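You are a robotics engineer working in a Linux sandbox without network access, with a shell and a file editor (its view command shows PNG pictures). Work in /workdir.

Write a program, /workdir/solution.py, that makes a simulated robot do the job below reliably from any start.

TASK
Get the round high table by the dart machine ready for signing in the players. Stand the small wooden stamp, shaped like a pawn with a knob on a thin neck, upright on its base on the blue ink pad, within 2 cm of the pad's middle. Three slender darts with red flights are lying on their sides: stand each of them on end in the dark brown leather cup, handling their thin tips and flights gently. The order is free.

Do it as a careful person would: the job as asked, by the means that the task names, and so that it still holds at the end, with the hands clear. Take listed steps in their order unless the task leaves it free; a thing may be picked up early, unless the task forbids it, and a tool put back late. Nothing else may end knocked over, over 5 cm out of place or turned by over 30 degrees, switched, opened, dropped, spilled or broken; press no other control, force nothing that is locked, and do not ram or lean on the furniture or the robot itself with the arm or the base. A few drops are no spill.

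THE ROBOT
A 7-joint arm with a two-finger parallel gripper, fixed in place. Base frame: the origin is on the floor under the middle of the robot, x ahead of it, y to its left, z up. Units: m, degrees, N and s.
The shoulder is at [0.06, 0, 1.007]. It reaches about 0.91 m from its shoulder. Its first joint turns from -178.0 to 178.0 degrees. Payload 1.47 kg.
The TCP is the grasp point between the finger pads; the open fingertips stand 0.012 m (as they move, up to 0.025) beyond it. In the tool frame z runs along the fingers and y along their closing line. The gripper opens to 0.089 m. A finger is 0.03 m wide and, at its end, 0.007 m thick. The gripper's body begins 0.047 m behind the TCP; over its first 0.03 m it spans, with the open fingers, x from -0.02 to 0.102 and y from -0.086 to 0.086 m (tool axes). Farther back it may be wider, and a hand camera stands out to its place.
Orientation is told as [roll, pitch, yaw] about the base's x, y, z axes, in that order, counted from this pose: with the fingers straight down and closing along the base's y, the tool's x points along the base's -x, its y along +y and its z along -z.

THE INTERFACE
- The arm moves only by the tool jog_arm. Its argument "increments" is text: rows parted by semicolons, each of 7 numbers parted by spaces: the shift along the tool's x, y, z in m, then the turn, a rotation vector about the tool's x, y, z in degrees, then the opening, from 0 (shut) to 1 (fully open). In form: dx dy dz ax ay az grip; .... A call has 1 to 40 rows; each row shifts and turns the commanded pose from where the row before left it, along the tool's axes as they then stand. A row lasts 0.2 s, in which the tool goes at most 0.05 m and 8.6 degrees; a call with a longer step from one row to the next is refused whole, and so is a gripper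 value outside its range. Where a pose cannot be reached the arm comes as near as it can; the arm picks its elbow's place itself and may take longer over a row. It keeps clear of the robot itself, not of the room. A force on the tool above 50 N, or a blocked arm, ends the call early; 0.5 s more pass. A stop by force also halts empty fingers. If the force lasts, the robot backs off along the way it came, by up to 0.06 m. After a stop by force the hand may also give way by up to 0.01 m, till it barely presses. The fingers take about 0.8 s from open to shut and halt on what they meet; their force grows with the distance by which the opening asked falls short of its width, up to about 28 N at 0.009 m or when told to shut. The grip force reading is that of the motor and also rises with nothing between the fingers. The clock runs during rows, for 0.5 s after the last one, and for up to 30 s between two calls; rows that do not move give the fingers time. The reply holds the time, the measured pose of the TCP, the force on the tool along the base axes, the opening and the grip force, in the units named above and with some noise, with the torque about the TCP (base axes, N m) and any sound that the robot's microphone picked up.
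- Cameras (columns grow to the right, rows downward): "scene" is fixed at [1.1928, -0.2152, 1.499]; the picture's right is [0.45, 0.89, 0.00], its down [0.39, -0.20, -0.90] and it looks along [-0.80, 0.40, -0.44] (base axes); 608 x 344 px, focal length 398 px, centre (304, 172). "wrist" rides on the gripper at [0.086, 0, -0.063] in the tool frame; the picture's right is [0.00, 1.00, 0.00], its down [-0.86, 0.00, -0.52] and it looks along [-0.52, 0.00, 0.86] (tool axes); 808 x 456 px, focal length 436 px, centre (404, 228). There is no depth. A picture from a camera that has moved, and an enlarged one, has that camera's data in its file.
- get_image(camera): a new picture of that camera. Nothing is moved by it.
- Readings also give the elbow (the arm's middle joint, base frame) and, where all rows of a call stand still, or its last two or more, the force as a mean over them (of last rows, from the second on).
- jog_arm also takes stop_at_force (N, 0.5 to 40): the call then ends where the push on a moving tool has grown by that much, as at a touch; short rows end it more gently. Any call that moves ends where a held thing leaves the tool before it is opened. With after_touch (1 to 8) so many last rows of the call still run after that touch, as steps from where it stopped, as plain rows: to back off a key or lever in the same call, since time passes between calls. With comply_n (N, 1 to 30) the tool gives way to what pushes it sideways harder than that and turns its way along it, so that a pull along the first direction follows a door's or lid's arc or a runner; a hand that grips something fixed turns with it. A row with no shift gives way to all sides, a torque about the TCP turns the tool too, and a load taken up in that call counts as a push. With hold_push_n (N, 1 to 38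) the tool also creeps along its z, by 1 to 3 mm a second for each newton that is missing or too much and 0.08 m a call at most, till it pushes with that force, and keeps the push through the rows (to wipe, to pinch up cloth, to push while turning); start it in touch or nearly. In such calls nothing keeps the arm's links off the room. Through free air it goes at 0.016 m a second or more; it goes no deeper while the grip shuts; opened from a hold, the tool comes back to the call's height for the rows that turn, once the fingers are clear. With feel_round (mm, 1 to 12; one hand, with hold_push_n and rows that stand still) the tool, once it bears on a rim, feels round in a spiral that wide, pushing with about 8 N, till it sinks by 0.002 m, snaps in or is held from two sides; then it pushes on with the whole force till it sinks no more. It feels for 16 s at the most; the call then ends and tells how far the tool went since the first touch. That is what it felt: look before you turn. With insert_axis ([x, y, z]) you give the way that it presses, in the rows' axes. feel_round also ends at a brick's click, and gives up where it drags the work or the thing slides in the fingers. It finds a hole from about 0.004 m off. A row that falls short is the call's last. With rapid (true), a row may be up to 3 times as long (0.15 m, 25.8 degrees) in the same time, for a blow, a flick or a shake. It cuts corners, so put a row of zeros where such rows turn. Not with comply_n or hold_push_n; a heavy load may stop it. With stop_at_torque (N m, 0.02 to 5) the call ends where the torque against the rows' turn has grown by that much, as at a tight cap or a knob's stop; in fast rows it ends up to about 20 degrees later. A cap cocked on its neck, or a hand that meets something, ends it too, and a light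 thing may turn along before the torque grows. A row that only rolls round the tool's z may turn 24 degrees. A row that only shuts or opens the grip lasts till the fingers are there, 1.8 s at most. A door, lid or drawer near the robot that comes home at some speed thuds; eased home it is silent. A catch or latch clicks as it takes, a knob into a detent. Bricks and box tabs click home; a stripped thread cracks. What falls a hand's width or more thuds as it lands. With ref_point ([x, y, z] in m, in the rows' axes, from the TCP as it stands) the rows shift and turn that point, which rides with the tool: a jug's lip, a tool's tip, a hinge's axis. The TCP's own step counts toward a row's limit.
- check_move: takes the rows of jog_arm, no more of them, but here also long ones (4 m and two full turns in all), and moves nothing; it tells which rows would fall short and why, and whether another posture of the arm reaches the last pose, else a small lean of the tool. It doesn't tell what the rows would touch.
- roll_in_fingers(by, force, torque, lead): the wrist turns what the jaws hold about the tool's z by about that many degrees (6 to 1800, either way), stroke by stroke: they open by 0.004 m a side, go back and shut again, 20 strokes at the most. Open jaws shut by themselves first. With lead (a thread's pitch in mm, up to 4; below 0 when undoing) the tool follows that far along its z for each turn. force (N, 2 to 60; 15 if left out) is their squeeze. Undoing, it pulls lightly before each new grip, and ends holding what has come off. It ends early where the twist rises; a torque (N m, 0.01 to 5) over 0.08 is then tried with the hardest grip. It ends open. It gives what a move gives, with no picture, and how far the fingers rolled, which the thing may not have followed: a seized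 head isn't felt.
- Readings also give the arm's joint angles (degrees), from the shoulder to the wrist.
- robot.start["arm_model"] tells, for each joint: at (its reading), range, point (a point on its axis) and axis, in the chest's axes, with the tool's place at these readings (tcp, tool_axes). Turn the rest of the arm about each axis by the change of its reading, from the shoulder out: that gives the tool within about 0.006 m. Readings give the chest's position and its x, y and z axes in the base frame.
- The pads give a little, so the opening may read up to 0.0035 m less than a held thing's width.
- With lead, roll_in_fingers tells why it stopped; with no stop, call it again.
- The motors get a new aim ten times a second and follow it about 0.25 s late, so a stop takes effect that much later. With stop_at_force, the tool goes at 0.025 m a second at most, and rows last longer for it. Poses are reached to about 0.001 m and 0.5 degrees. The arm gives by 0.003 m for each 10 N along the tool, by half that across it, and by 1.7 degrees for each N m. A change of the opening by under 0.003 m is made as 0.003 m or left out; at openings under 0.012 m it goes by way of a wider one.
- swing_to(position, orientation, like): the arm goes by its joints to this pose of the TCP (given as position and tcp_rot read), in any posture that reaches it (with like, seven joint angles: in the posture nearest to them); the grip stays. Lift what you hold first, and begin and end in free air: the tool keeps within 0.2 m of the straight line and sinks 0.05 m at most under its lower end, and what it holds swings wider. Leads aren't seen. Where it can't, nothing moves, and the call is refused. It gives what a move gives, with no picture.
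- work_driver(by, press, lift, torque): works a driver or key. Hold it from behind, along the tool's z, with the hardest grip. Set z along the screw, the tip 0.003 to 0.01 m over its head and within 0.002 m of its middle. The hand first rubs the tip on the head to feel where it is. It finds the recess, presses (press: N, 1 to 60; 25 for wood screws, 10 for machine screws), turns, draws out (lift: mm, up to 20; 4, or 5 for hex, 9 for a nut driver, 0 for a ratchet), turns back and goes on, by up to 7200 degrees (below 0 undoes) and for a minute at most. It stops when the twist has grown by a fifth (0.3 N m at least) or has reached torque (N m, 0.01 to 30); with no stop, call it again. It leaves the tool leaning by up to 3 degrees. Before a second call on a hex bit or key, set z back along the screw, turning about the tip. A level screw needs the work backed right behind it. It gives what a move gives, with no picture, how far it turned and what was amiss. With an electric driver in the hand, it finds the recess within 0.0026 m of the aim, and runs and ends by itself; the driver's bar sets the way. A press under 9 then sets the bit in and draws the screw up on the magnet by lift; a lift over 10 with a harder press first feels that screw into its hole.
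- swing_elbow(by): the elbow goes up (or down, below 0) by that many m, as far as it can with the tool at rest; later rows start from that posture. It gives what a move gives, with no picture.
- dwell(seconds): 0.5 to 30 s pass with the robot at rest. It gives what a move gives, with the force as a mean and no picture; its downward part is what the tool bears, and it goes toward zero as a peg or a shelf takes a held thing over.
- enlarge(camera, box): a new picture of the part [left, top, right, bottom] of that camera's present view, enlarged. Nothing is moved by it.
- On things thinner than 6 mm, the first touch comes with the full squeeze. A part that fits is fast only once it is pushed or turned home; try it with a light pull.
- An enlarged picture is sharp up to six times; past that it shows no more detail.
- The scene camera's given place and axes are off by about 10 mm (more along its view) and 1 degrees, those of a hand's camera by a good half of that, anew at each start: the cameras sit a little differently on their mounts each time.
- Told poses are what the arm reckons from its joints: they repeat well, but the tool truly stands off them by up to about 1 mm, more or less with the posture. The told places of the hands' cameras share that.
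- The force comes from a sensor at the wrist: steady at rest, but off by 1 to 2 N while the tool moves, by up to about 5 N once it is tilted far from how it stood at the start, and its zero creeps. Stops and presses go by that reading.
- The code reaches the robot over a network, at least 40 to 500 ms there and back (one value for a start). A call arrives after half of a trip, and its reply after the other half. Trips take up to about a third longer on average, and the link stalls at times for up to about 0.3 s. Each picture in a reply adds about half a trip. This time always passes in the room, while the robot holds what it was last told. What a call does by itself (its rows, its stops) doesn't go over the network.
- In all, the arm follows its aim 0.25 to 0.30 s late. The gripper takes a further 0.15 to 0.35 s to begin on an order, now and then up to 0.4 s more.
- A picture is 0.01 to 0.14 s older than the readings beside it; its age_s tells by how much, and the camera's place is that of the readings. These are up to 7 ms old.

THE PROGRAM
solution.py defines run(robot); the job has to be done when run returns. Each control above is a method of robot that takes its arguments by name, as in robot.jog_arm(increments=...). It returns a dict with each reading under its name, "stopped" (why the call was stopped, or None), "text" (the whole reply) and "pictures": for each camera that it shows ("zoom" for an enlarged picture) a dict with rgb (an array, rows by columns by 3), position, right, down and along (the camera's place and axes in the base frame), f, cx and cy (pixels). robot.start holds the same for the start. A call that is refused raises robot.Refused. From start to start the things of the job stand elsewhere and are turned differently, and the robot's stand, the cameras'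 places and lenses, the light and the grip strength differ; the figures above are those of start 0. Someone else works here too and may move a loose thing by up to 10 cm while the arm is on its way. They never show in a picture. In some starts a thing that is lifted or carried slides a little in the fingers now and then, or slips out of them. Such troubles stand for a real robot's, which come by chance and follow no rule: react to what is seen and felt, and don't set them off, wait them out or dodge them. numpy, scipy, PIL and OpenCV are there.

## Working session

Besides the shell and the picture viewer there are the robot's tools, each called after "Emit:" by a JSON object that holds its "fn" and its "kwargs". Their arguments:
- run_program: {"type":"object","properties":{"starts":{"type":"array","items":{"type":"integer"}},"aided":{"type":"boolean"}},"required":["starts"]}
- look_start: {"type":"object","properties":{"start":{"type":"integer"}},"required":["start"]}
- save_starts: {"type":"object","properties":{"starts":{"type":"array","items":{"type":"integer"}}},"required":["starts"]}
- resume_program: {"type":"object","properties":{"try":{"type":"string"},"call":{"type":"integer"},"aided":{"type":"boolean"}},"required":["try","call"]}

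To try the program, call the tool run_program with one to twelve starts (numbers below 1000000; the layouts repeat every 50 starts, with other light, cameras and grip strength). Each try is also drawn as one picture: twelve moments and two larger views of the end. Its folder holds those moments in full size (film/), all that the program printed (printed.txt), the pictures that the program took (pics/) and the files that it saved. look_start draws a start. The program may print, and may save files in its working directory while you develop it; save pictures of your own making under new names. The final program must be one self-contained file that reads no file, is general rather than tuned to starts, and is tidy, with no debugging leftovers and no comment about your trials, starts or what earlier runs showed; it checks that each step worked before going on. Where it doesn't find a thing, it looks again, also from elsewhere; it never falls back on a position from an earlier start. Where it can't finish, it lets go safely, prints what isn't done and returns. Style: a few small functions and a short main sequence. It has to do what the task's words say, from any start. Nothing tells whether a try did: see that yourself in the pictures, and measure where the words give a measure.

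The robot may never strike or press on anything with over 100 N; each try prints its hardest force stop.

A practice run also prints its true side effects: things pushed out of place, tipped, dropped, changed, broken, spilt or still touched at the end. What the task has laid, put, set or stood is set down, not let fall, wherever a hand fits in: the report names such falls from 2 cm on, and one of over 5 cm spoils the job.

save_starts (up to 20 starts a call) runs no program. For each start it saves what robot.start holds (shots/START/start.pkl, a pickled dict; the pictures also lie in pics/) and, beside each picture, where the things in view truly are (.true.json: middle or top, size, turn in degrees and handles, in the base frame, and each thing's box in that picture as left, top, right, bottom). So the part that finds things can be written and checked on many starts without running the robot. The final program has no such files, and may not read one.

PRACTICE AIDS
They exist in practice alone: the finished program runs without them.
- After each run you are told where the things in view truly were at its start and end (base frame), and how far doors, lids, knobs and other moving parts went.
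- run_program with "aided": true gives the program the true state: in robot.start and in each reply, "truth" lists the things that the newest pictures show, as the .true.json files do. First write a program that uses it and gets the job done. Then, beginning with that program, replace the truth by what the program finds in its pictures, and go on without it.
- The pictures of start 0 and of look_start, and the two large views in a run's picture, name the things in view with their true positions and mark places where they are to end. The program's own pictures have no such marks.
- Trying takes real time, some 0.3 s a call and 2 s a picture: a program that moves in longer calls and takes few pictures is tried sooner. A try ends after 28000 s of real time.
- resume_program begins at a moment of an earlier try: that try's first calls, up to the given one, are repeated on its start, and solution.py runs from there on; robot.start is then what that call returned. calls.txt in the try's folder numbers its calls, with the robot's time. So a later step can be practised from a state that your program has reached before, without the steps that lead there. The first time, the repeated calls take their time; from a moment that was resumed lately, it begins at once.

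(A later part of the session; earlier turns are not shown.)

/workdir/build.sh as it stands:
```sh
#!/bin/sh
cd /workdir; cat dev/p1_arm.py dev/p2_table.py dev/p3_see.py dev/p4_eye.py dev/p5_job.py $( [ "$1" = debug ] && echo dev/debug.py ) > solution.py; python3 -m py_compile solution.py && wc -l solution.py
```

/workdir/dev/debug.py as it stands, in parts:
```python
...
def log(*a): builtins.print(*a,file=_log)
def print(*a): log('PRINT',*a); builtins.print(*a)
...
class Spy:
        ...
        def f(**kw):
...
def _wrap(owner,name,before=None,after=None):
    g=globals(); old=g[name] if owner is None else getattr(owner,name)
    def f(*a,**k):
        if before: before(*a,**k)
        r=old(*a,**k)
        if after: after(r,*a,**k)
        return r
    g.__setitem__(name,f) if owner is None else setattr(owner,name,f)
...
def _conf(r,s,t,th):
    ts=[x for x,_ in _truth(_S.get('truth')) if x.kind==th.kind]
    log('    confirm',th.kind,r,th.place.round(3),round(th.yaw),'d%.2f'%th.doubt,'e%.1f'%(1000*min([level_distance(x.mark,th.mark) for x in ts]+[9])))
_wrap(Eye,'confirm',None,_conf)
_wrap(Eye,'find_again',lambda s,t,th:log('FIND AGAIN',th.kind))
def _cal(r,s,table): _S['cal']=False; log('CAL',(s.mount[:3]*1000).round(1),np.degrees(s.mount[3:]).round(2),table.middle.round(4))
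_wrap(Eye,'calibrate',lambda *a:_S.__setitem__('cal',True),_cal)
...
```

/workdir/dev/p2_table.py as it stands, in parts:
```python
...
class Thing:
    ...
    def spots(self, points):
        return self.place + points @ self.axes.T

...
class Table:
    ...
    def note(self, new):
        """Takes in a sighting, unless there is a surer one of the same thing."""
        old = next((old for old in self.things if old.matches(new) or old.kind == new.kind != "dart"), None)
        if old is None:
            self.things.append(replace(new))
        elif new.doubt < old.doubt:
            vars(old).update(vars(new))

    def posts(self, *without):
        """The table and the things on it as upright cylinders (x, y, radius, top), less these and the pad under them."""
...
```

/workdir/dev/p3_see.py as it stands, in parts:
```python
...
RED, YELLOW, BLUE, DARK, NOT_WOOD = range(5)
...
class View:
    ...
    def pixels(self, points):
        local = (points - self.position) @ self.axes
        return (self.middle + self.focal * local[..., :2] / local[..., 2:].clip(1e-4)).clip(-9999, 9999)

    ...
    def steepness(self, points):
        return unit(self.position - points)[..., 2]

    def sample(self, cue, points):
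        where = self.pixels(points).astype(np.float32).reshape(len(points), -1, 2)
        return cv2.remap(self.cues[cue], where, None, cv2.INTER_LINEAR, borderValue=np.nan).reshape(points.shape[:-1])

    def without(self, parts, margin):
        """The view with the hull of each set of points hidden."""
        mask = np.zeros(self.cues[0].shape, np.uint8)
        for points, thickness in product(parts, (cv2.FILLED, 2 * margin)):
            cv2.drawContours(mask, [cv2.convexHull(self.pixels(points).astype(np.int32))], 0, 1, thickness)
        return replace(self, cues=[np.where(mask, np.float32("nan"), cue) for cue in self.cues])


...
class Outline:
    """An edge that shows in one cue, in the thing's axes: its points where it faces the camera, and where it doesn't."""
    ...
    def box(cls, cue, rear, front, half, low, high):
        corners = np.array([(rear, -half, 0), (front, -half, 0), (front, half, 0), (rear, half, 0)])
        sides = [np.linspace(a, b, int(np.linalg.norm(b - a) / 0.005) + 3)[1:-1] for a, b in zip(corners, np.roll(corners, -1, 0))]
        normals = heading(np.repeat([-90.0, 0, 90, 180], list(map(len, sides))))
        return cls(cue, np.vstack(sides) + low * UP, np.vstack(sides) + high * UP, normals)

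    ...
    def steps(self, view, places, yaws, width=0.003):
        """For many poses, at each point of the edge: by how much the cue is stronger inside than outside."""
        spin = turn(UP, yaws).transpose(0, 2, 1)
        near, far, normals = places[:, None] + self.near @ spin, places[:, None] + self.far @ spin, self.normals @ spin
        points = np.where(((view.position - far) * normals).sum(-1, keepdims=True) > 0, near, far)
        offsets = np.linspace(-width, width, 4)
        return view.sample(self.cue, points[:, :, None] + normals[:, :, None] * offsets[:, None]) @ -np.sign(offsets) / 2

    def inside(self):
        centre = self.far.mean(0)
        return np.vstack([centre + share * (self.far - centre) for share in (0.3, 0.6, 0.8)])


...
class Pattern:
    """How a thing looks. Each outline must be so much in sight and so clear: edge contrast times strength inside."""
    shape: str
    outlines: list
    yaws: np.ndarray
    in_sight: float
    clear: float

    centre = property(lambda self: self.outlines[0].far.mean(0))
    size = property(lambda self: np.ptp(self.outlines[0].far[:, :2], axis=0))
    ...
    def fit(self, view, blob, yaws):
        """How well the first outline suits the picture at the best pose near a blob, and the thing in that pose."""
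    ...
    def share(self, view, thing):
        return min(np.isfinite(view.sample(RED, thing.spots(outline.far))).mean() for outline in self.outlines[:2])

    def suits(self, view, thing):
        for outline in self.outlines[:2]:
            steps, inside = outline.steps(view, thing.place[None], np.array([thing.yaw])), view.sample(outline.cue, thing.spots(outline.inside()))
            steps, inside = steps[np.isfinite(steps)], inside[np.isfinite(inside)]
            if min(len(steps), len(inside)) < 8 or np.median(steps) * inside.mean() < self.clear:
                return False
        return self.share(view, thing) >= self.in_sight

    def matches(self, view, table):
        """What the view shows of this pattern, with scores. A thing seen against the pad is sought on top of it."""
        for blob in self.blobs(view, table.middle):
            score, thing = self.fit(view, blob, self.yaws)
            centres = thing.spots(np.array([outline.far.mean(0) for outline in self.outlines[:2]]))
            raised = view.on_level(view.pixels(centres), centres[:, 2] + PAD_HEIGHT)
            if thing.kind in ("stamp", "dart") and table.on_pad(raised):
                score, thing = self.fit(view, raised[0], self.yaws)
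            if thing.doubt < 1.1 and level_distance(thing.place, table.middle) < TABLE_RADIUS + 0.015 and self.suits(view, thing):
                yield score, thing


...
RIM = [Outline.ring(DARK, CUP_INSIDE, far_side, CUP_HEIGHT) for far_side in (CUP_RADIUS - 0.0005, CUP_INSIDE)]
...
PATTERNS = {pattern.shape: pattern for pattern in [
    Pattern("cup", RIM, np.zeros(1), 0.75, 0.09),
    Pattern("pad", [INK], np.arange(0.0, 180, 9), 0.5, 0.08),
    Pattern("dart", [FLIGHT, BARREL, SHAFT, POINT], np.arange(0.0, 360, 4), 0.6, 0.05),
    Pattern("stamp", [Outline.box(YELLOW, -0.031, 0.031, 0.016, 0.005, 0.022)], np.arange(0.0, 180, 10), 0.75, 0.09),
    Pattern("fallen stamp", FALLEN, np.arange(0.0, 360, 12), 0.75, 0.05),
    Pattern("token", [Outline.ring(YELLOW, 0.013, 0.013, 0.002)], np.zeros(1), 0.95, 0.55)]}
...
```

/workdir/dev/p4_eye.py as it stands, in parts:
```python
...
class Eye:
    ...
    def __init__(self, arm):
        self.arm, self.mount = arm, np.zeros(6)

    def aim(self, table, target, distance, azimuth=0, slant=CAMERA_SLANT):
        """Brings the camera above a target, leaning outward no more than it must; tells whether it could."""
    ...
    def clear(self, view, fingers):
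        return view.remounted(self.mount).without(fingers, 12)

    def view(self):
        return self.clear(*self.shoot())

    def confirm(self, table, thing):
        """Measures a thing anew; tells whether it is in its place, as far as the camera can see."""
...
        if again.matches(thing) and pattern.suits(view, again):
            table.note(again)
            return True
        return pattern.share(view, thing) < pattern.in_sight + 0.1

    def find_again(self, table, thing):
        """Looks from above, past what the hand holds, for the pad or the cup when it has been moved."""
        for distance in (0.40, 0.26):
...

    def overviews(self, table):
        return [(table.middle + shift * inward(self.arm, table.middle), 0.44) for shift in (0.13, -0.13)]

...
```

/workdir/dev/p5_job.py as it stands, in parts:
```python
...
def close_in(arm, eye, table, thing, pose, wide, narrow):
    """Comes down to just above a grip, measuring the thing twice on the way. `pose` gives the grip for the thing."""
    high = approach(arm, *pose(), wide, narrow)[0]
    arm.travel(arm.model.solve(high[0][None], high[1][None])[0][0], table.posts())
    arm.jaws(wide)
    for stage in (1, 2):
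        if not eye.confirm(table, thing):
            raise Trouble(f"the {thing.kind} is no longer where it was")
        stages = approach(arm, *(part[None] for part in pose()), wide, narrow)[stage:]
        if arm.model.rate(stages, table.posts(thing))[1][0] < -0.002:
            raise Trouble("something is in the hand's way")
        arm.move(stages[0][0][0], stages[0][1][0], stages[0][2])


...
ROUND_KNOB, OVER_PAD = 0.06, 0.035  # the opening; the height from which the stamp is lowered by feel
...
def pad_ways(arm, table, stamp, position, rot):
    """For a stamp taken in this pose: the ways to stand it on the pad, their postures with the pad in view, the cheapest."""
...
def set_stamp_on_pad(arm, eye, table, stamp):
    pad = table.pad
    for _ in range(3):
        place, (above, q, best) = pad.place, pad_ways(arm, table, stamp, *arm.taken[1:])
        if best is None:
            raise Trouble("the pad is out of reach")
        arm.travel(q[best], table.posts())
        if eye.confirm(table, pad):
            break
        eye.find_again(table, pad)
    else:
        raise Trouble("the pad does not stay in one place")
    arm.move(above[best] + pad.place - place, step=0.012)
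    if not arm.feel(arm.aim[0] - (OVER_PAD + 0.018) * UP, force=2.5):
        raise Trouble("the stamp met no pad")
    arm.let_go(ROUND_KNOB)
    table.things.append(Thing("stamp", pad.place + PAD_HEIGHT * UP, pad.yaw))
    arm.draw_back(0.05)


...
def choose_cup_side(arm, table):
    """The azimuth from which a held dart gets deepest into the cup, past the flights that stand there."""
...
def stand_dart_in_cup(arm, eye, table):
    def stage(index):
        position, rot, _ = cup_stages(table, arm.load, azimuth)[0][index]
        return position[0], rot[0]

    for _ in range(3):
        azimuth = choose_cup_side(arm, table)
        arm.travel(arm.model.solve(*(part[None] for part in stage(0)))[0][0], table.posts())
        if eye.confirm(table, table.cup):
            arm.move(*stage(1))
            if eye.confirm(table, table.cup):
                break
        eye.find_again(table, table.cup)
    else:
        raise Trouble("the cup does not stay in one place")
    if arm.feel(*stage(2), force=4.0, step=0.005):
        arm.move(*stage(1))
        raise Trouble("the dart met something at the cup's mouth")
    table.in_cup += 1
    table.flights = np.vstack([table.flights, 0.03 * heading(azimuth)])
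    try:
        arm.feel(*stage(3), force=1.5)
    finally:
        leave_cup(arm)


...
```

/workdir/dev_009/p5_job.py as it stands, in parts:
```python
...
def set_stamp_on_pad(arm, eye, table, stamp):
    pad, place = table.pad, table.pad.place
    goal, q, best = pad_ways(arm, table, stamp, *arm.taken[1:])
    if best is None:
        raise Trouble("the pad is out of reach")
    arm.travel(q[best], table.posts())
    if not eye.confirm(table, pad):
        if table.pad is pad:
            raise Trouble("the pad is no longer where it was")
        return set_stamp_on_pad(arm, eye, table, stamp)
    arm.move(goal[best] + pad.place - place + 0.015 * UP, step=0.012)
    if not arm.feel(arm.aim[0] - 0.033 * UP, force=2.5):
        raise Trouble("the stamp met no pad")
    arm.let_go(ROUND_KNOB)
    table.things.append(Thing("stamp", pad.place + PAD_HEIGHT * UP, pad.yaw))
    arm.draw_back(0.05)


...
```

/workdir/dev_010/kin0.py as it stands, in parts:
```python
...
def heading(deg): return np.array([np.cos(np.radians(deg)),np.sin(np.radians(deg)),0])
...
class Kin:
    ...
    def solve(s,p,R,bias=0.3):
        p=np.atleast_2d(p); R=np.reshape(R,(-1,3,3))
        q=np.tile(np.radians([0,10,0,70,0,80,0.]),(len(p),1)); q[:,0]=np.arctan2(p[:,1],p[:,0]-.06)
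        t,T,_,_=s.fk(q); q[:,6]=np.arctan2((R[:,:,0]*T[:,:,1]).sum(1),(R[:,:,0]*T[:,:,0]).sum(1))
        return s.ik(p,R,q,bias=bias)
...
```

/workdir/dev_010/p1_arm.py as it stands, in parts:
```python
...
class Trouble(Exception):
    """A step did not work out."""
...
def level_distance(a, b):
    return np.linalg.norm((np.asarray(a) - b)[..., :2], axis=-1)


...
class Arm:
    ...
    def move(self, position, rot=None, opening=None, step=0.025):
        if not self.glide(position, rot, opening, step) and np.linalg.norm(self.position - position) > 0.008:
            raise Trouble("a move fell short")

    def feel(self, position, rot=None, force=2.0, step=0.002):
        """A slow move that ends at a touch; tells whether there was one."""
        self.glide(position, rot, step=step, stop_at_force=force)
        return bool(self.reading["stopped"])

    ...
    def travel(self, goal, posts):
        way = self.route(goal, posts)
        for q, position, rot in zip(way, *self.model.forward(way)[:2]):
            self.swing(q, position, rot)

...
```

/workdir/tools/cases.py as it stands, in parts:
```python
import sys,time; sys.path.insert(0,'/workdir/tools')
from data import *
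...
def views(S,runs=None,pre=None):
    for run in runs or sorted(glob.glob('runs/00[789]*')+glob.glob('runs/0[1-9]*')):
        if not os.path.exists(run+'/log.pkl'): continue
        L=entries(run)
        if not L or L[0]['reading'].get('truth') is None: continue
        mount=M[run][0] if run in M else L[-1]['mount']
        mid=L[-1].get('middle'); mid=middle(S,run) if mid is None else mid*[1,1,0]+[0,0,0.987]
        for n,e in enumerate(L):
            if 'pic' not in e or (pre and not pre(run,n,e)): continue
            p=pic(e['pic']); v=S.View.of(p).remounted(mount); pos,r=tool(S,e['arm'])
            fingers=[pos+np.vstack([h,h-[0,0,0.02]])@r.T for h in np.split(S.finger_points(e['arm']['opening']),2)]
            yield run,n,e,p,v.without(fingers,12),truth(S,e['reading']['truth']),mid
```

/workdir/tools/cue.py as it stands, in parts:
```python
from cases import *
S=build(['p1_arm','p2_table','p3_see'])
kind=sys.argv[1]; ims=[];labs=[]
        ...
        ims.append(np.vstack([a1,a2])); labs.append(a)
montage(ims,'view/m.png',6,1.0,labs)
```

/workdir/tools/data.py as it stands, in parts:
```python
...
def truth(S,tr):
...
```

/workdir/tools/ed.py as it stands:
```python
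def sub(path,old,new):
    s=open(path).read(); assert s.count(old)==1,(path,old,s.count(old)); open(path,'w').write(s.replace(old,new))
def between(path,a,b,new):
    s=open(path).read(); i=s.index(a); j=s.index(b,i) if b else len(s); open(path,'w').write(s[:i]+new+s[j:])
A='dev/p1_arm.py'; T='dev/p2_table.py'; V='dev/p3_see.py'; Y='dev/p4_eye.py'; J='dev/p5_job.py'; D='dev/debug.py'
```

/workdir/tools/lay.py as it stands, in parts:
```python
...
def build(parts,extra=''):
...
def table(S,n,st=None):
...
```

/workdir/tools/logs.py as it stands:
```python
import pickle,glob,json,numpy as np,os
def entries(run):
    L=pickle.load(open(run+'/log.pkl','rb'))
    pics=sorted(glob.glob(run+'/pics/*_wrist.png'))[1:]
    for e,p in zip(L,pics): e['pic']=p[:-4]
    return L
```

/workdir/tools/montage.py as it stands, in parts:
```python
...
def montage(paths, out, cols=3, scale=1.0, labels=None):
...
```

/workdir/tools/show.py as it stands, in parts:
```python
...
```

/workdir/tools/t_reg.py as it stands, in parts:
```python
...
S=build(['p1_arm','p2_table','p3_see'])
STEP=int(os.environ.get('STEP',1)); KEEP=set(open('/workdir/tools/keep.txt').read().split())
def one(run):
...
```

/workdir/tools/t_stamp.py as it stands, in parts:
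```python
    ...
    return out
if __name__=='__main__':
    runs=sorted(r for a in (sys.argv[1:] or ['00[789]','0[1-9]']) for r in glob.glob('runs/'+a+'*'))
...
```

View /workdir/runs/011_start53/film.png

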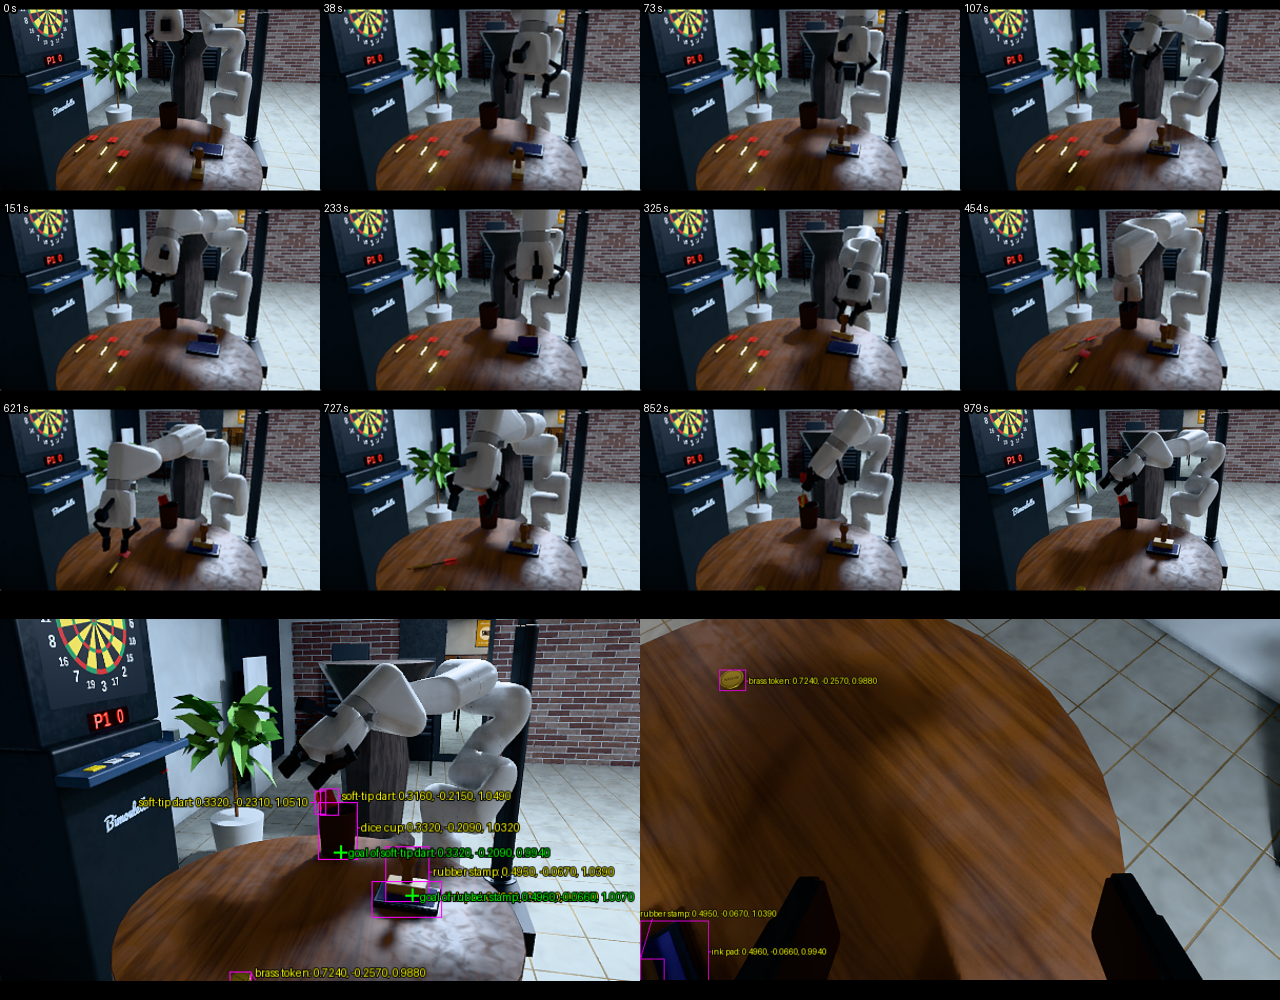

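```bash
cd /workdir && grep -B2 -A4 "confirm cup False\|confirm stamp False" runs/011_start53/log.txt | grep -E "pic|False" | paste -s | sed 's/  */ /g' | cut -c1-900; ls runs/011_start53/pics | head -5; ls runs/011_start53/pics/*wrist.png | wc -l; grep -c "   pic" runs/011_start53/log.txt
```

```text
 pic 16 call 52	 confirm stamp False [ 0.469 -0.056 0.999] 5 d0.25 e19.4	 pic 22 call 67	 confirm stamp False [ 0.47 -0.056 0.999] 5 d0.25 e19.7	 pic 103 call 356	 confirm cup False [ 0.329 -0.21 0.986] 1 d0.26 e2.9	 pic 116 call 403	 confirm cup False [ 0.329 -0.209 0.986] 5 d0.26 e2.7	 pic 135 call 465	 confirm cup False [ 0.329 -0.21 0.986] 0 d0.26 e2.8	 pic 138 call 477	 confirm cup False [ 0.33 -0.209 0.986] 0 d0.28 e2.0
133_wrist.json
133_wrist.png
135_wrist.json
135_wrist.png
138_wrist.json
169
168
```

```bash
cd /workdir && cat > tools/cuefull.py <<'E'
from cases import *
S=build(['p1_arm','p2_table','p3_see'])
kind=sys.argv[1]; cue={'cup':3,'pad':2,'stamp':1,'dart':1}[kind]; ims=[];labs=[]
for a in sys.argv[2:]:
    r,n=a.split(':'); r='runs/0'+r.replace('/','_start')
    for run,n,e,p,v,tr,mid in views(S,[r],lambda _,k,e:k==int(n)):
        t=[t for k,t in tr if k==kind][0]; P=S.PATTERNS[t.shape]; f=P.fit(v,t.mark,t.yaw+np.arange(-8,9,2))[1]
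        c=t.mark; px=v.pixels(c); h=0.07*v.focal/np.linalg.norm(v.position-c)
        Mx=np.array([[150/h,0,150-px[0]*150/h],[0,150/h,150-px[1]*150/h]])
        W=lambda im:cv2.warpAffine(im,Mx,(300,300),flags=cv2.INTER_CUBIC)
        a1=W((255*(p['rgb'][:,:,::-1]/255.)**0.6).astype(np.uint8)); y=v.cues[cue]
        a2=W((255*np.dstack([np.nan_to_num(y,nan=.6),np.nan_to_num(y),np.nan_to_num(y)])).astype(np.uint8))
        for o in P.outlines:
            for q in v.pixels(f.spots(o.far)): cv2.circle(a2,tuple((Mx@[*q,1]).astype(int)),2,(0,0,255),-1)
        ims.append(np.vstack([a1,a2])); labs.append(a)
        print(a,'err %.1f share %.2f'%(1000*S.level_distance(f.mark,t.mark),P.share(v,f)),[(round(float(np.nanmedian(s:=o.steps(v,f.place[None],np.array([f.yaw])))),2),round(float(np.nanmean(s)),2),round(float(np.nanmean(v.sample(o.cue,f.spots(o.inside())))),2)) for o in P.outlines[:2]],P.suits(v,f))
montage(ims,'view/m.png',6,1.0,labs)
E
python3 tools/cuefull.py cup 11/53:103 11/53:104 11/53:116 11/53:117 11/53:138 10/62:25
```

```text
11/53:103 err 1.4 share 1.00 [(0.1, 0.37, 0.62), (0.1, 0.37, 0.62)] False
11/53:104 err 2.0 share 1.00 [(0.18, 0.29, 0.56), (0.14, 0.39, 0.57)] False
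11/53:116 err 1.1 share 1.00 [(0.09, 0.39, 0.63), (0.11, 0.4, 0.62)] False
11/53:117 err 1.8 share 1.00 [(0.17, 0.29, 0.55), (0.16, 0.38, 0.58)] True
11/53:138 err 1.1 share 1.00 [(0.08, 0.38, 0.67), (0.1, 0.39, 0.68)] False
10/62:25 err 0.6 share 0.89 [(0.24, 0.33, 0.63), (0.13, 0.28, 0.63)] False
```

View /workdir/view/m.png

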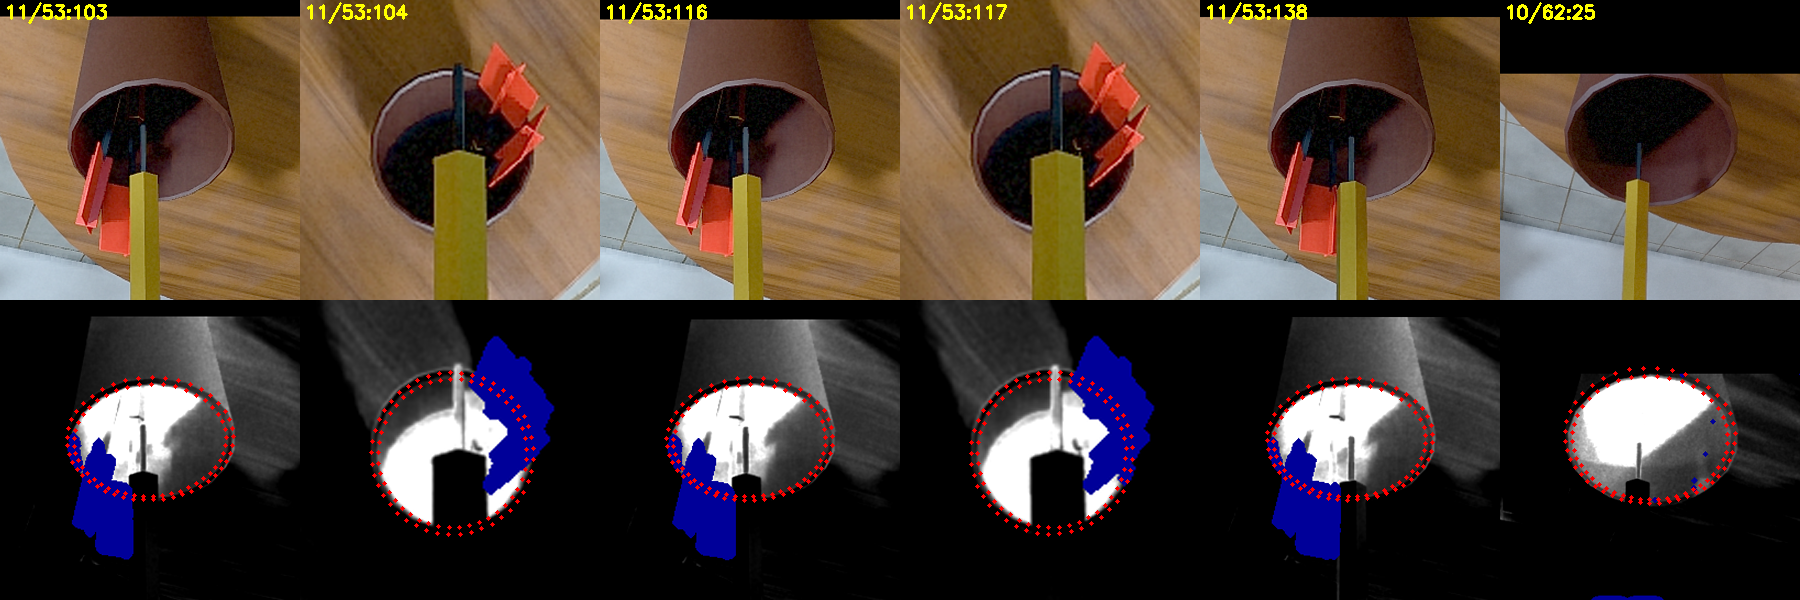

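```bash
cd /workdir && python3 - <<'E'
import sys; sys.path.insert(0,'tools')
from ed import *
between(V,'    def suits(self','    def matches(self','''    def clearness(self, view, thing):
        """Edge contrast times strength inside, for the less clear of the first two outlines."""
        least = 1.0
        for outline in self.outlines[:2]:
            steps = outline.steps(view, thing.place[None], np.array([thing.yaw]))
            inside = view.sample(outline.cue, thing.spots(outline.inside()))
            least = min(least, np.nansum(steps) / max(np.isfinite(steps).sum(), 12) * np.nansum(inside) / max(np.isfinite(inside).sum(), 12))
        return least

    def suits(self, view, thing):
        return self.share(view, thing) >= self.in_sight and self.clearness(view, thing) >= self.clear

''')
sub(V,'''"""How a thing looks. Each outline must be so much in sight and so clear: edge contrast times strength inside."""''','''"""How a thing looks, and how much of it must be in sight, and how clear."""''')
E
cat > tools/t_q.py <<'E'
from cases import *
from multiprocessing import Pool
S=build(['p1_arm','p2_table','p3_see'])
Q={k:p.clear for k,p in S.PATTERNS.items()}
STEP=int(os.environ.get('STEP',5)); KEEP=set(open('/workdir/tools/keep.txt').read().split())
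def one(run):
    out=[]; rng=np.random.default_rng(0)
    pad=[S.replace(t,doubt=0.01) for x in entries(run) for k,t in truth(S,x['reading']['truth'] or []) if k=='pad'][:1] if os.path.exists(run+'/log.pkl') else []
    for run,n,e,p,v,tr,mid in views(S,[run],lambda r,n,e:n%STEP==0 or e['load'] is not None):
        name=run[6:].replace('_start','/')+':'+str(n); load=e['load'] is not None
        kinds=['cup','pad','dart','stamp','token'] if not load else ['pad'] if len(e['load'])>9 else ['cup']
        T=S.Table(mid,[S.replace(t,doubt=0.01) for k,t in tr if k=='pad'] or pad)
        for k in kinds:
            ts=[t for kk,t in tr if kk==k]
            for t in ts:
                P=S.PATTERNS[t.shape]
                if P.share(v,t)<P.in_sight+0.1 or v.steepness(t.mark)<0.55: continue
                f=P.fit(v,t.mark,t.yaw+np.arange(-8,9,2))[1]
                if f.doubt<0.6: out.append(('pos',t.shape,name,P.clearness(v,f),f.doubt,1000*S.level_distance(f.mark,t.mark)))
                if k!='token' and f.doubt<0.4:
                    g=S.replace(t,place=t.place+rng.uniform(0.03,0.07)*S.heading(rng.uniform(0,360))); f=P.fit(v,g.mark,g.yaw+np.arange(-8,9,2))[1]
                    if f.matches(g) and P.share(v,f)>=P.in_sight and not any(f.matches(x) for x in ts): out.append(('moved',t.shape,name,P.clearness(v,f),f.doubt,0))
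            for shape,P in S.PATTERNS.items():
                if not shape.endswith(k): continue
                P.clear=0.02
                for sc,f in P.matches(v,T):
                    err=min([S.level_distance(f.mark,t.mark) for t in ts]+[9])
                    if err>0.03: out.append(('neg',shape,name,P.clearness(v,f),f.doubt,1000*err))
            if k in('dart','stamp'):
                for t in ts: v=v.without([t.spots(np.vstack([o.near,o.far])) for o in S.PATTERNS[t.shape].outlines],2)
    return out
if __name__=='__main__':
    runs=sorted(r for a in (sys.argv[1:] or ['00[789]','0[1-9]']) for r in glob.glob('runs/'+a+'*'))
    R=sum(Pool(2).map(one,runs,1),[]); pickle.dump(R,open('/tmp/q.pkl','wb'))
    for k in S.PATTERNS:
        print(k,Q[k])
        for w,sg in(('pos',1),('neg',-1),('moved',-1)):
            X=sorted([r for r in R if r[:2]==(w,k)],key=lambda r:sg*r[3]); print('  ',w,len(X),' '.join('%s(%.2f d%.2f)'%r[2:5] for r in X[:9]))
E
time STEP=7 python3 tools/t_q.py
```

```text
cup 0.09
   pos 155 11/53:126(0.10 d0.26) 11/53:147(0.14 d0.26) 11/53:84(0.15 d0.26) 11/53:70(0.15 d0.26) 11/53:117(0.16 d0.43) 11/53:104(0.16 d0.43) 11/53:136(0.17 d0.43) 10/62:25(0.18 d0.39) 11/53:137(0.19 d0.28)
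   neg 51 07/32:21(0.12 d0.55) 08/26:0(0.10 d0.43) 10/55:28(0.10 d0.43) 10/60:14(0.07 d0.37) 10/57:21(0.04 d0.72) 07/1:35(0.04 d0.61) 10/57:0(0.04 d0.69) 11/53:161(0.03 d0.32) 11/53:49(0.03 d0.42)
   moved 3 07/1:28(0.03 d0.25) 11/53:14(0.01 d0.28) 10/82:35(0.00 d0.66)
pad 0.08
   pos 119 09/2:49(0.12 d0.36) 07/0:7(0.13 d0.39) 07/1:11(0.13 d0.54) 10/50:91(0.14 d0.53) 11/53:112(0.14 d0.48) 11/53:161(0.14 d0.47) 11/53:126(0.15 d0.57) 11/53:56(0.15 d0.56) 10/59:21(0.15 d0.51)
   neg 2 10/50:28(0.09 d0.37) 10/50:112(0.09 d0.37)
   moved 2 10/50:126(0.06 d0.30) 10/62:14(0.04 d0.29)
dart 0.05
   pos 101 10/59:42(0.07 d0.49) 10/81:63(0.13 d0.31) 10/50:21(0.35 d0.44) 07/10:14(0.49 d0.50) 08/17:0(0.49 d0.52) 10/82:49(0.50 d0.45) 08/31:0(0.50 d0.46) 08/17:0(0.51 d0.58) 10/51:28(0.52 d0.54)
   neg 0 
   moved 9 11/53:21(0.00 d0.32) 10/62:21(0.00 d0.41) 10/53:140(0.00 d0.38) 09/2:35(0.00 d0.35) 09/14:28(0.00 d0.24) 07/1:35(0.00 d0.35) 09/14:35(0.00 d0.36) 11/53:42(-0.00 d0.38) 10/53:196(-0.00 d0.29)
stamp 0.09
   pos 102 10/67:42(0.19 d0.24) 10/67:28(0.19 d0.24) 10/50:42(0.19 d0.30) 10/50:77(0.19 d0.30) 10/50:14(0.20 d0.26) 09/2:56(0.23 d0.26) 10/51:14(0.23 d0.26) 10/67:14(0.23 d0.24) 10/50:91(0.24 d0.51)
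   neg 138 08/26:0(0.47 d0.50) 11/53:28(0.36 d0.39) 11/53:14(0.22 d0.57) 11/53:14(0.22 d0.52) 10/60:14(0.20 d0.63) 10/59:0(0.19 d0.52) 10/65:7(0.18 d0.27) 09/2:0(0.18 d0.54) 08/2:0(0.13 d0.52)
   moved 2 10/53:21(0.01 d0.28) 10/67:14(0.00 d0.26)
fallen stamp 0.05
   pos 18 11/53:14(0.00 d0.49) 11/53:28(0.00 d0.33) 10/53:70(0.38 d0.49) 10/53:182(0.39 d0.52) 10/53:224(0.40 d0.43) 10/53:154(0.41 d0.42) 10/53:161(0.42 d0.49) 10/53:63(0.44 d0.49) 10/53:231(0.44 d0.49)
   neg 10 11/53:28(0.43 d0.38) 11/53:14(0.26 d0.57) 10/81:63(0.13 d1.06) 11/53:49(0.11 d0.54) 10/82:49(0.09 d0.52) 07/32:14(0.08 d0.44) 10/50:119(0.06 d0.97) 10/81:7(0.05 d0.31) 10/67:21(0.03 d0.44)
   moved 0 
token 0.55
   pos 0 
   neg 155 10/81:0(0.61 d0.74) 09/14:49(0.55 d0.64) 11/53:14(0.37 d0.64) 10/57:0(0.32 d0.56) 10/57:21(0.30 d0.54) 11/53:28(0.29 d0.44) 08/26:0(0.25 d0.53) 10/57:0(0.22 d0.56) 08/2:0(0.22 d0.54)
   moved 0 
real	2m40.142s
user	4m42.252s
sys	0m5.926s
```

```bash
cd /workdir && python3 tools/cuefull.py cup 11/53:126 11/53:147 11/53:84 >/dev/null; cp view/m.png view/a.png; python3 tools/show.py 07/32:21 08/26:0 10/55:28 11/53:14 11/53:28 10/65:7 10/59:42 10/81:63 10/50:28; python3 - <<'E'
import cv2,numpy as np
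a=cv2.imread('/workdir/view/a.png')[:,:900]; b=cv2.imread('/workdir/view/m.png'); a=cv2.resize(a,None,fx=0.7,fy=0.7)
M=np.zeros((b.shape[0]+a.shape[0],b.shape[1],3),np.uint8); M[:b.shape[0]]=b; M[b.shape[0]:,:a.shape[1]]=a; cv2.imwrite('/workdir/view/m.png',M)
E
```

```text
(no output)
```

View /workdir/view/m.png

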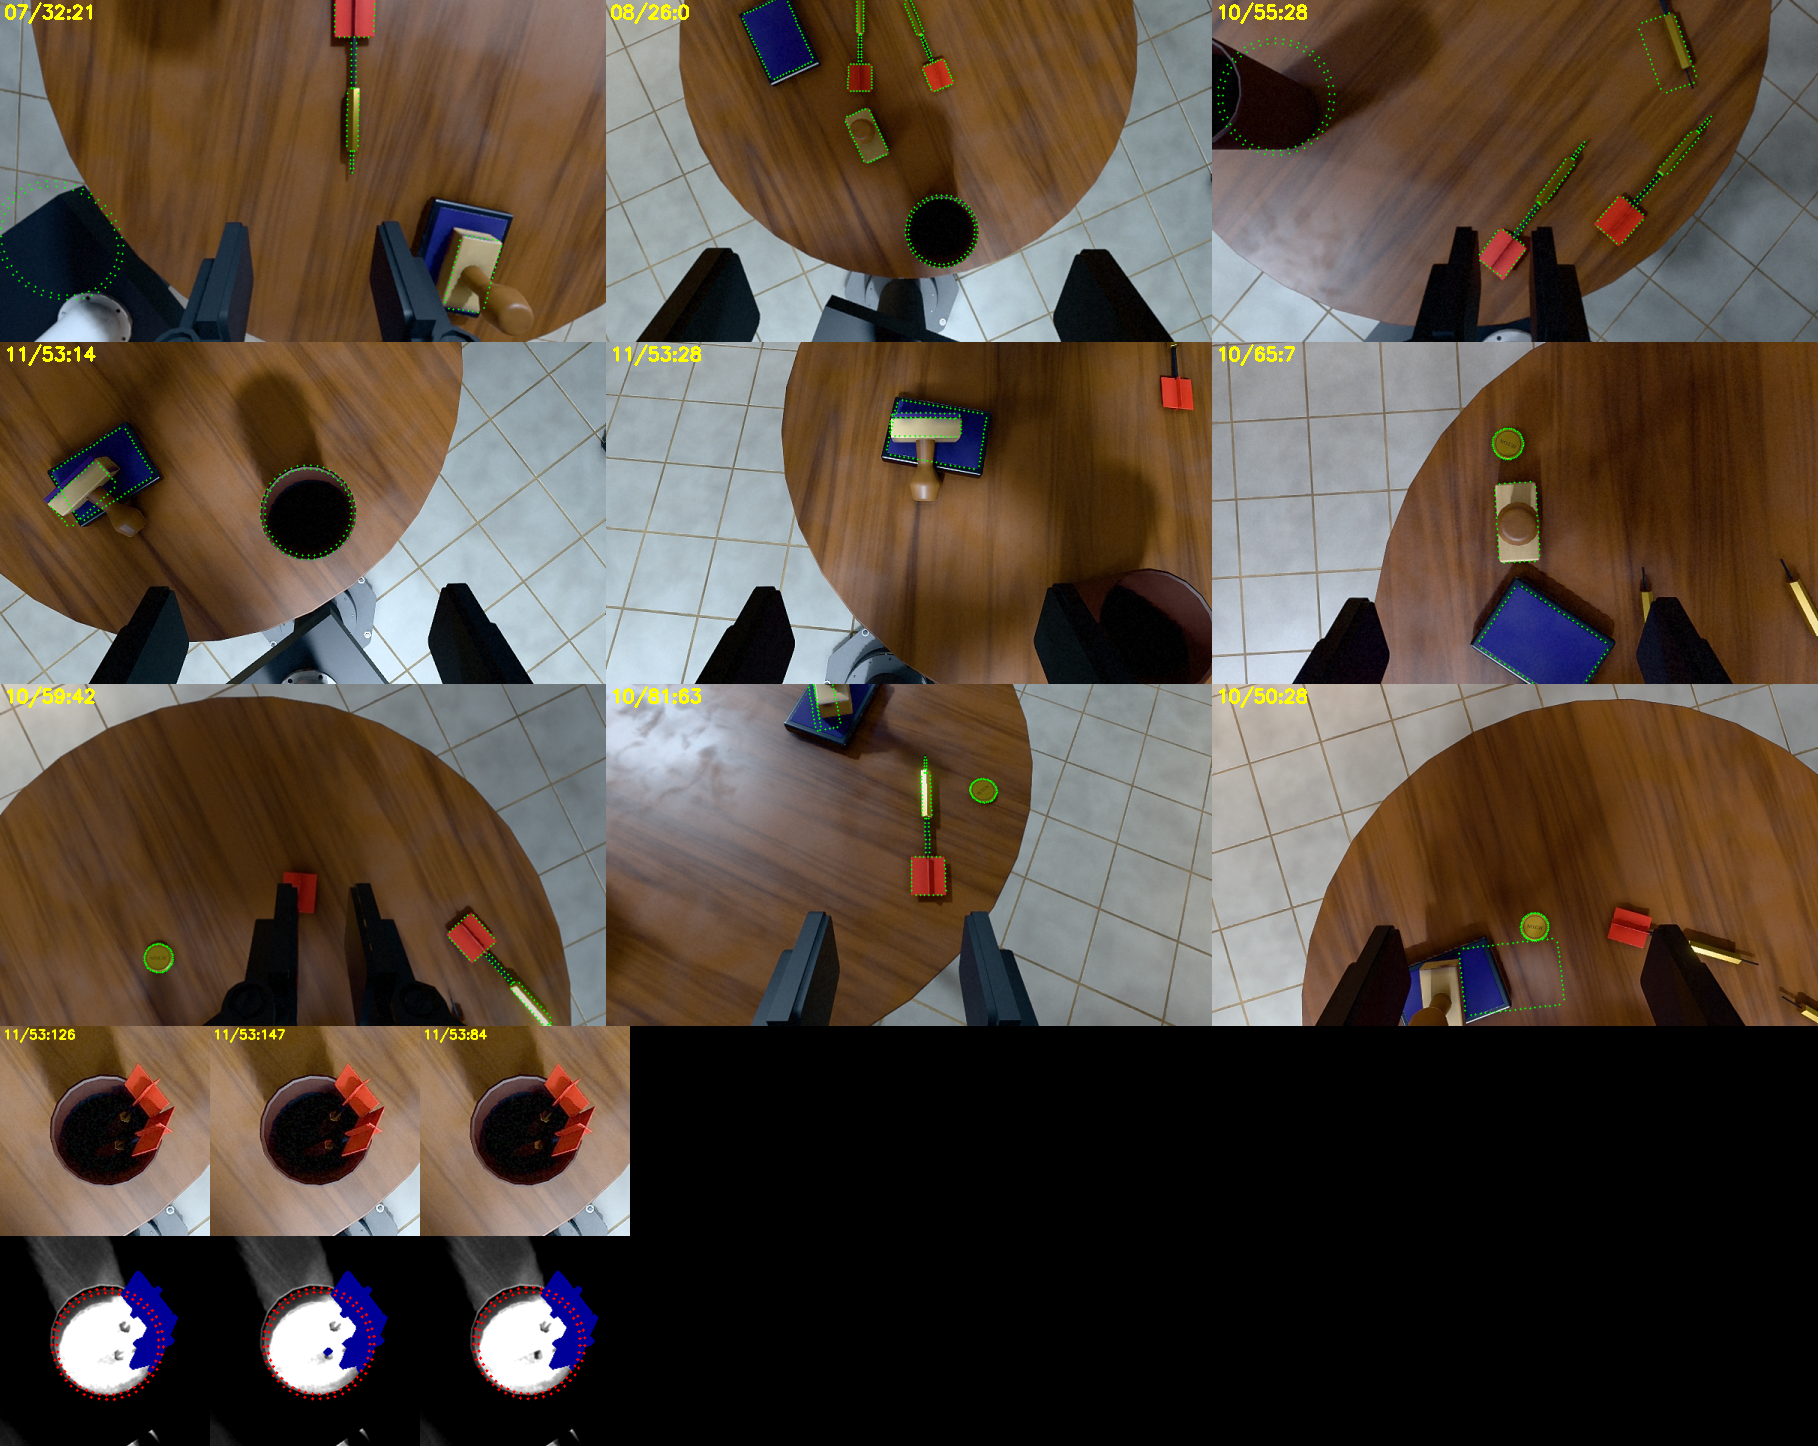

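```bash
cd /workdir && python3 - <<'E'
import sys; sys.path.insert(0,'tools')
from logs import *
for run in sorted(glob.glob('runs/00[789]*')+glob.glob('runs/010*')):
    if not os.path.exists(run+'/log.pkl'): continue
    L=entries(run); out=[]
    for k in('cup','pad','token','stamp'):
        prev=None
        for n,e in enumerate(L):
            for t in e['reading'].get('truth') or []:
                if k in t['name']:
                    c=np.array(t['centre'])
                    if prev is not None and np.linalg.norm((c-prev)[:2])>0.006 and not(k=='stamp' and c[2]>1.03): out.append('%s@%d%s %.0f'%(k,n,'L' if e['load'] is not None else '',1000*np.linalg.norm((c-prev)[:2])))
                    prev=c
    if out: print(run[5:],out)
E
```

```text
007_start1 ['stamp@7 28']
009_start2 ['stamp@18 6']
010_start53 ['pad@12 11', 'stamp@37 97']
```

```bash
cd /workdir && python3 - <<'E'
import sys; sys.path.insert(0,'tools')
from ed import *
between(V,'    def clearness(self','    def matches(self','''    def suits(self, view, thing, average=np.median):
        for outline in self.outlines[:2]:
            steps = outline.steps(view, thing.place[None], np.array([thing.yaw]))
            inside = view.sample(outline.cue, thing.spots(outline.inside()))
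            steps, inside = steps[np.isfinite(steps)], inside[np.isfinite(inside)]
            if min(len(steps), len(inside)) < 8 or average(steps) * inside.mean() < self.clear:
                return False
        return self.share(view, thing) >= self.in_sight

''')
sub(V,'"""How a thing looks, and how much of it must be in sight, and how clear."""','"""How a thing looks. Its first two outlines must be so much in sight and so clear: edge contrast times strength inside."""')
sub(V,'''FALLEN = [Outline.box(YELLOW, 0.005, 0.023, 0.031, 0.002, 0.032), Outline.box(BLUE, 0, 0.005, 0.030, 0.031, 0.031)]
''','''BASE_SIDE = Outline.box(YELLOW, 0.005, 0.023, 0.031, 0.002, 0.032)
RUBBER = Outline.box(BLUE, 0, 0.005, 0.030, 0.031, 0.031)
NECK = Outline.box(BLUE, 0.026, 0.042, 0.007, 0.016, 0.016)
''')
sub(V,'Pattern("fallen stamp", FALLEN,','Pattern("fallen stamp", [BASE_SIDE, RUBBER, replace(NECK, normals=-NECK.normals)],')
sub(Y,'        self.arm, self.mount = arm, np.zeros(6)\n','        self.arm, self.mount = arm, np.zeros(6)\n        self.seemed_gone = []\n')
between(Y,'    def confirm(self','    def overviews','''    def confirm(self, table, thing):
        """Measures a thing anew. If it seems gone the step ends, unless it seemed so before and was found there after all."""
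        view, pattern = self.view(), PATTERNS[thing.shape]
        again = pattern.fit(view, thing.mark, thing.yaw + np.arange(-8, 9, 2))[1]
        if again.matches(thing) and pattern.suits(view, again, np.mean):
            table.note(again)
        elif pattern.share(view, thing) > pattern.in_sight + 0.1 and not any(map(thing.matches, self.seemed_gone)):
            self.seemed_gone.append(replace(thing))
            raise Trouble(f"the {thing.kind} is no longer where it was")

''')
sub(J,'''        if not eye.confirm(table, thing):
            raise Trouble(f"the {thing.kind} is no longer where it was")
''','''        eye.confirm(table, thing)
''')
between(J,'    pad = table.pad\n    for _ in range(3):','    if not arm.feel(arm.aim[0] - (OVER_PAD','''    pad, place = table.pad, table.pad.place
    above, q, best = pad_ways(arm, table, stamp, *arm.taken[1:])
    if best is None:
        raise Trouble("the pad is out of reach")
    arm.travel(q[best], table.posts())
    eye.confirm(table, pad)
    arm.move(above[best] + pad.place - place, step=0.012)
''')
between(J,'    for _ in range(3):\n        azimuth = choose_cup_side','    if arm.feel(*stage(2)','''    azimuth = choose_cup_side(arm, table)
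    arm.travel(arm.model.solve(*(part[None] for part in stage(0)))[0][0], table.posts())
    eye.confirm(table, table.cup)
    arm.move(*stage(1))
    eye.confirm(table, table.cup)
''')
sub(D,"_wrap(Eye,'find_again',lambda s,t,th:log('FIND AGAIN',th.kind))\n","")
sub(D,"log('    confirm',th.kind,r,","log('    confirm',th.shape,")
E
./build.sh debug; python3 tools/show.py 11/53:13 11/53:15 11/53:19 11/53:21 11/53:25 11/53:27; cat tools/lay.py
```

```text
1129 solution.py
import json,pickle,numpy as np,sys,os
def build(parts,extra=''):
    src=''.join(open('/workdir/dev/%s.py'%p).read() for p in parts)+extra
    import types; m=types.ModuleType('sol'); sys.modules['sol']=m
    open('/tmp/sol_%d.py'%os.getpid(),'w').write(src)
    exec(compile(src,'/tmp/sol_%d.py'%os.getpid(),'exec'),m.__dict__); return m
def start(n): return pickle.load(open('/workdir/shots/%d/start.pkl'%n,'rb'))
def things(n):
    a=json.load(open('/workdir/shots/%d/pics/000_scene.true.json'%n))['things']
    for t in json.load(open('/workdir/shots/%d/pics/000_wrist.true.json'%n))['things']:
        if not any(np.allclose(t['centre'],o['centre'],atol=2e-3) for o in a): a.append(t)
    return a
def table(S,n,st=None):
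    st=st or start(n)
    T=S.Table(S.find_table([S.View.of(p) for p in st["pictures"].values()],1.0)); T.middle[2]=0.987
    for t in things(n):
        c=np.array(t['centre']); c[2]=t['foot_top_z'][0]; k=t['name'].split()[-1]
        if k=='dart': T.things.append(S.Thing(k,c-0.0615*S.heading(t['yaw']),t['yaw']))
        else: T.things.append(S.Thing(k,c,t['yaw']))
    return T
```

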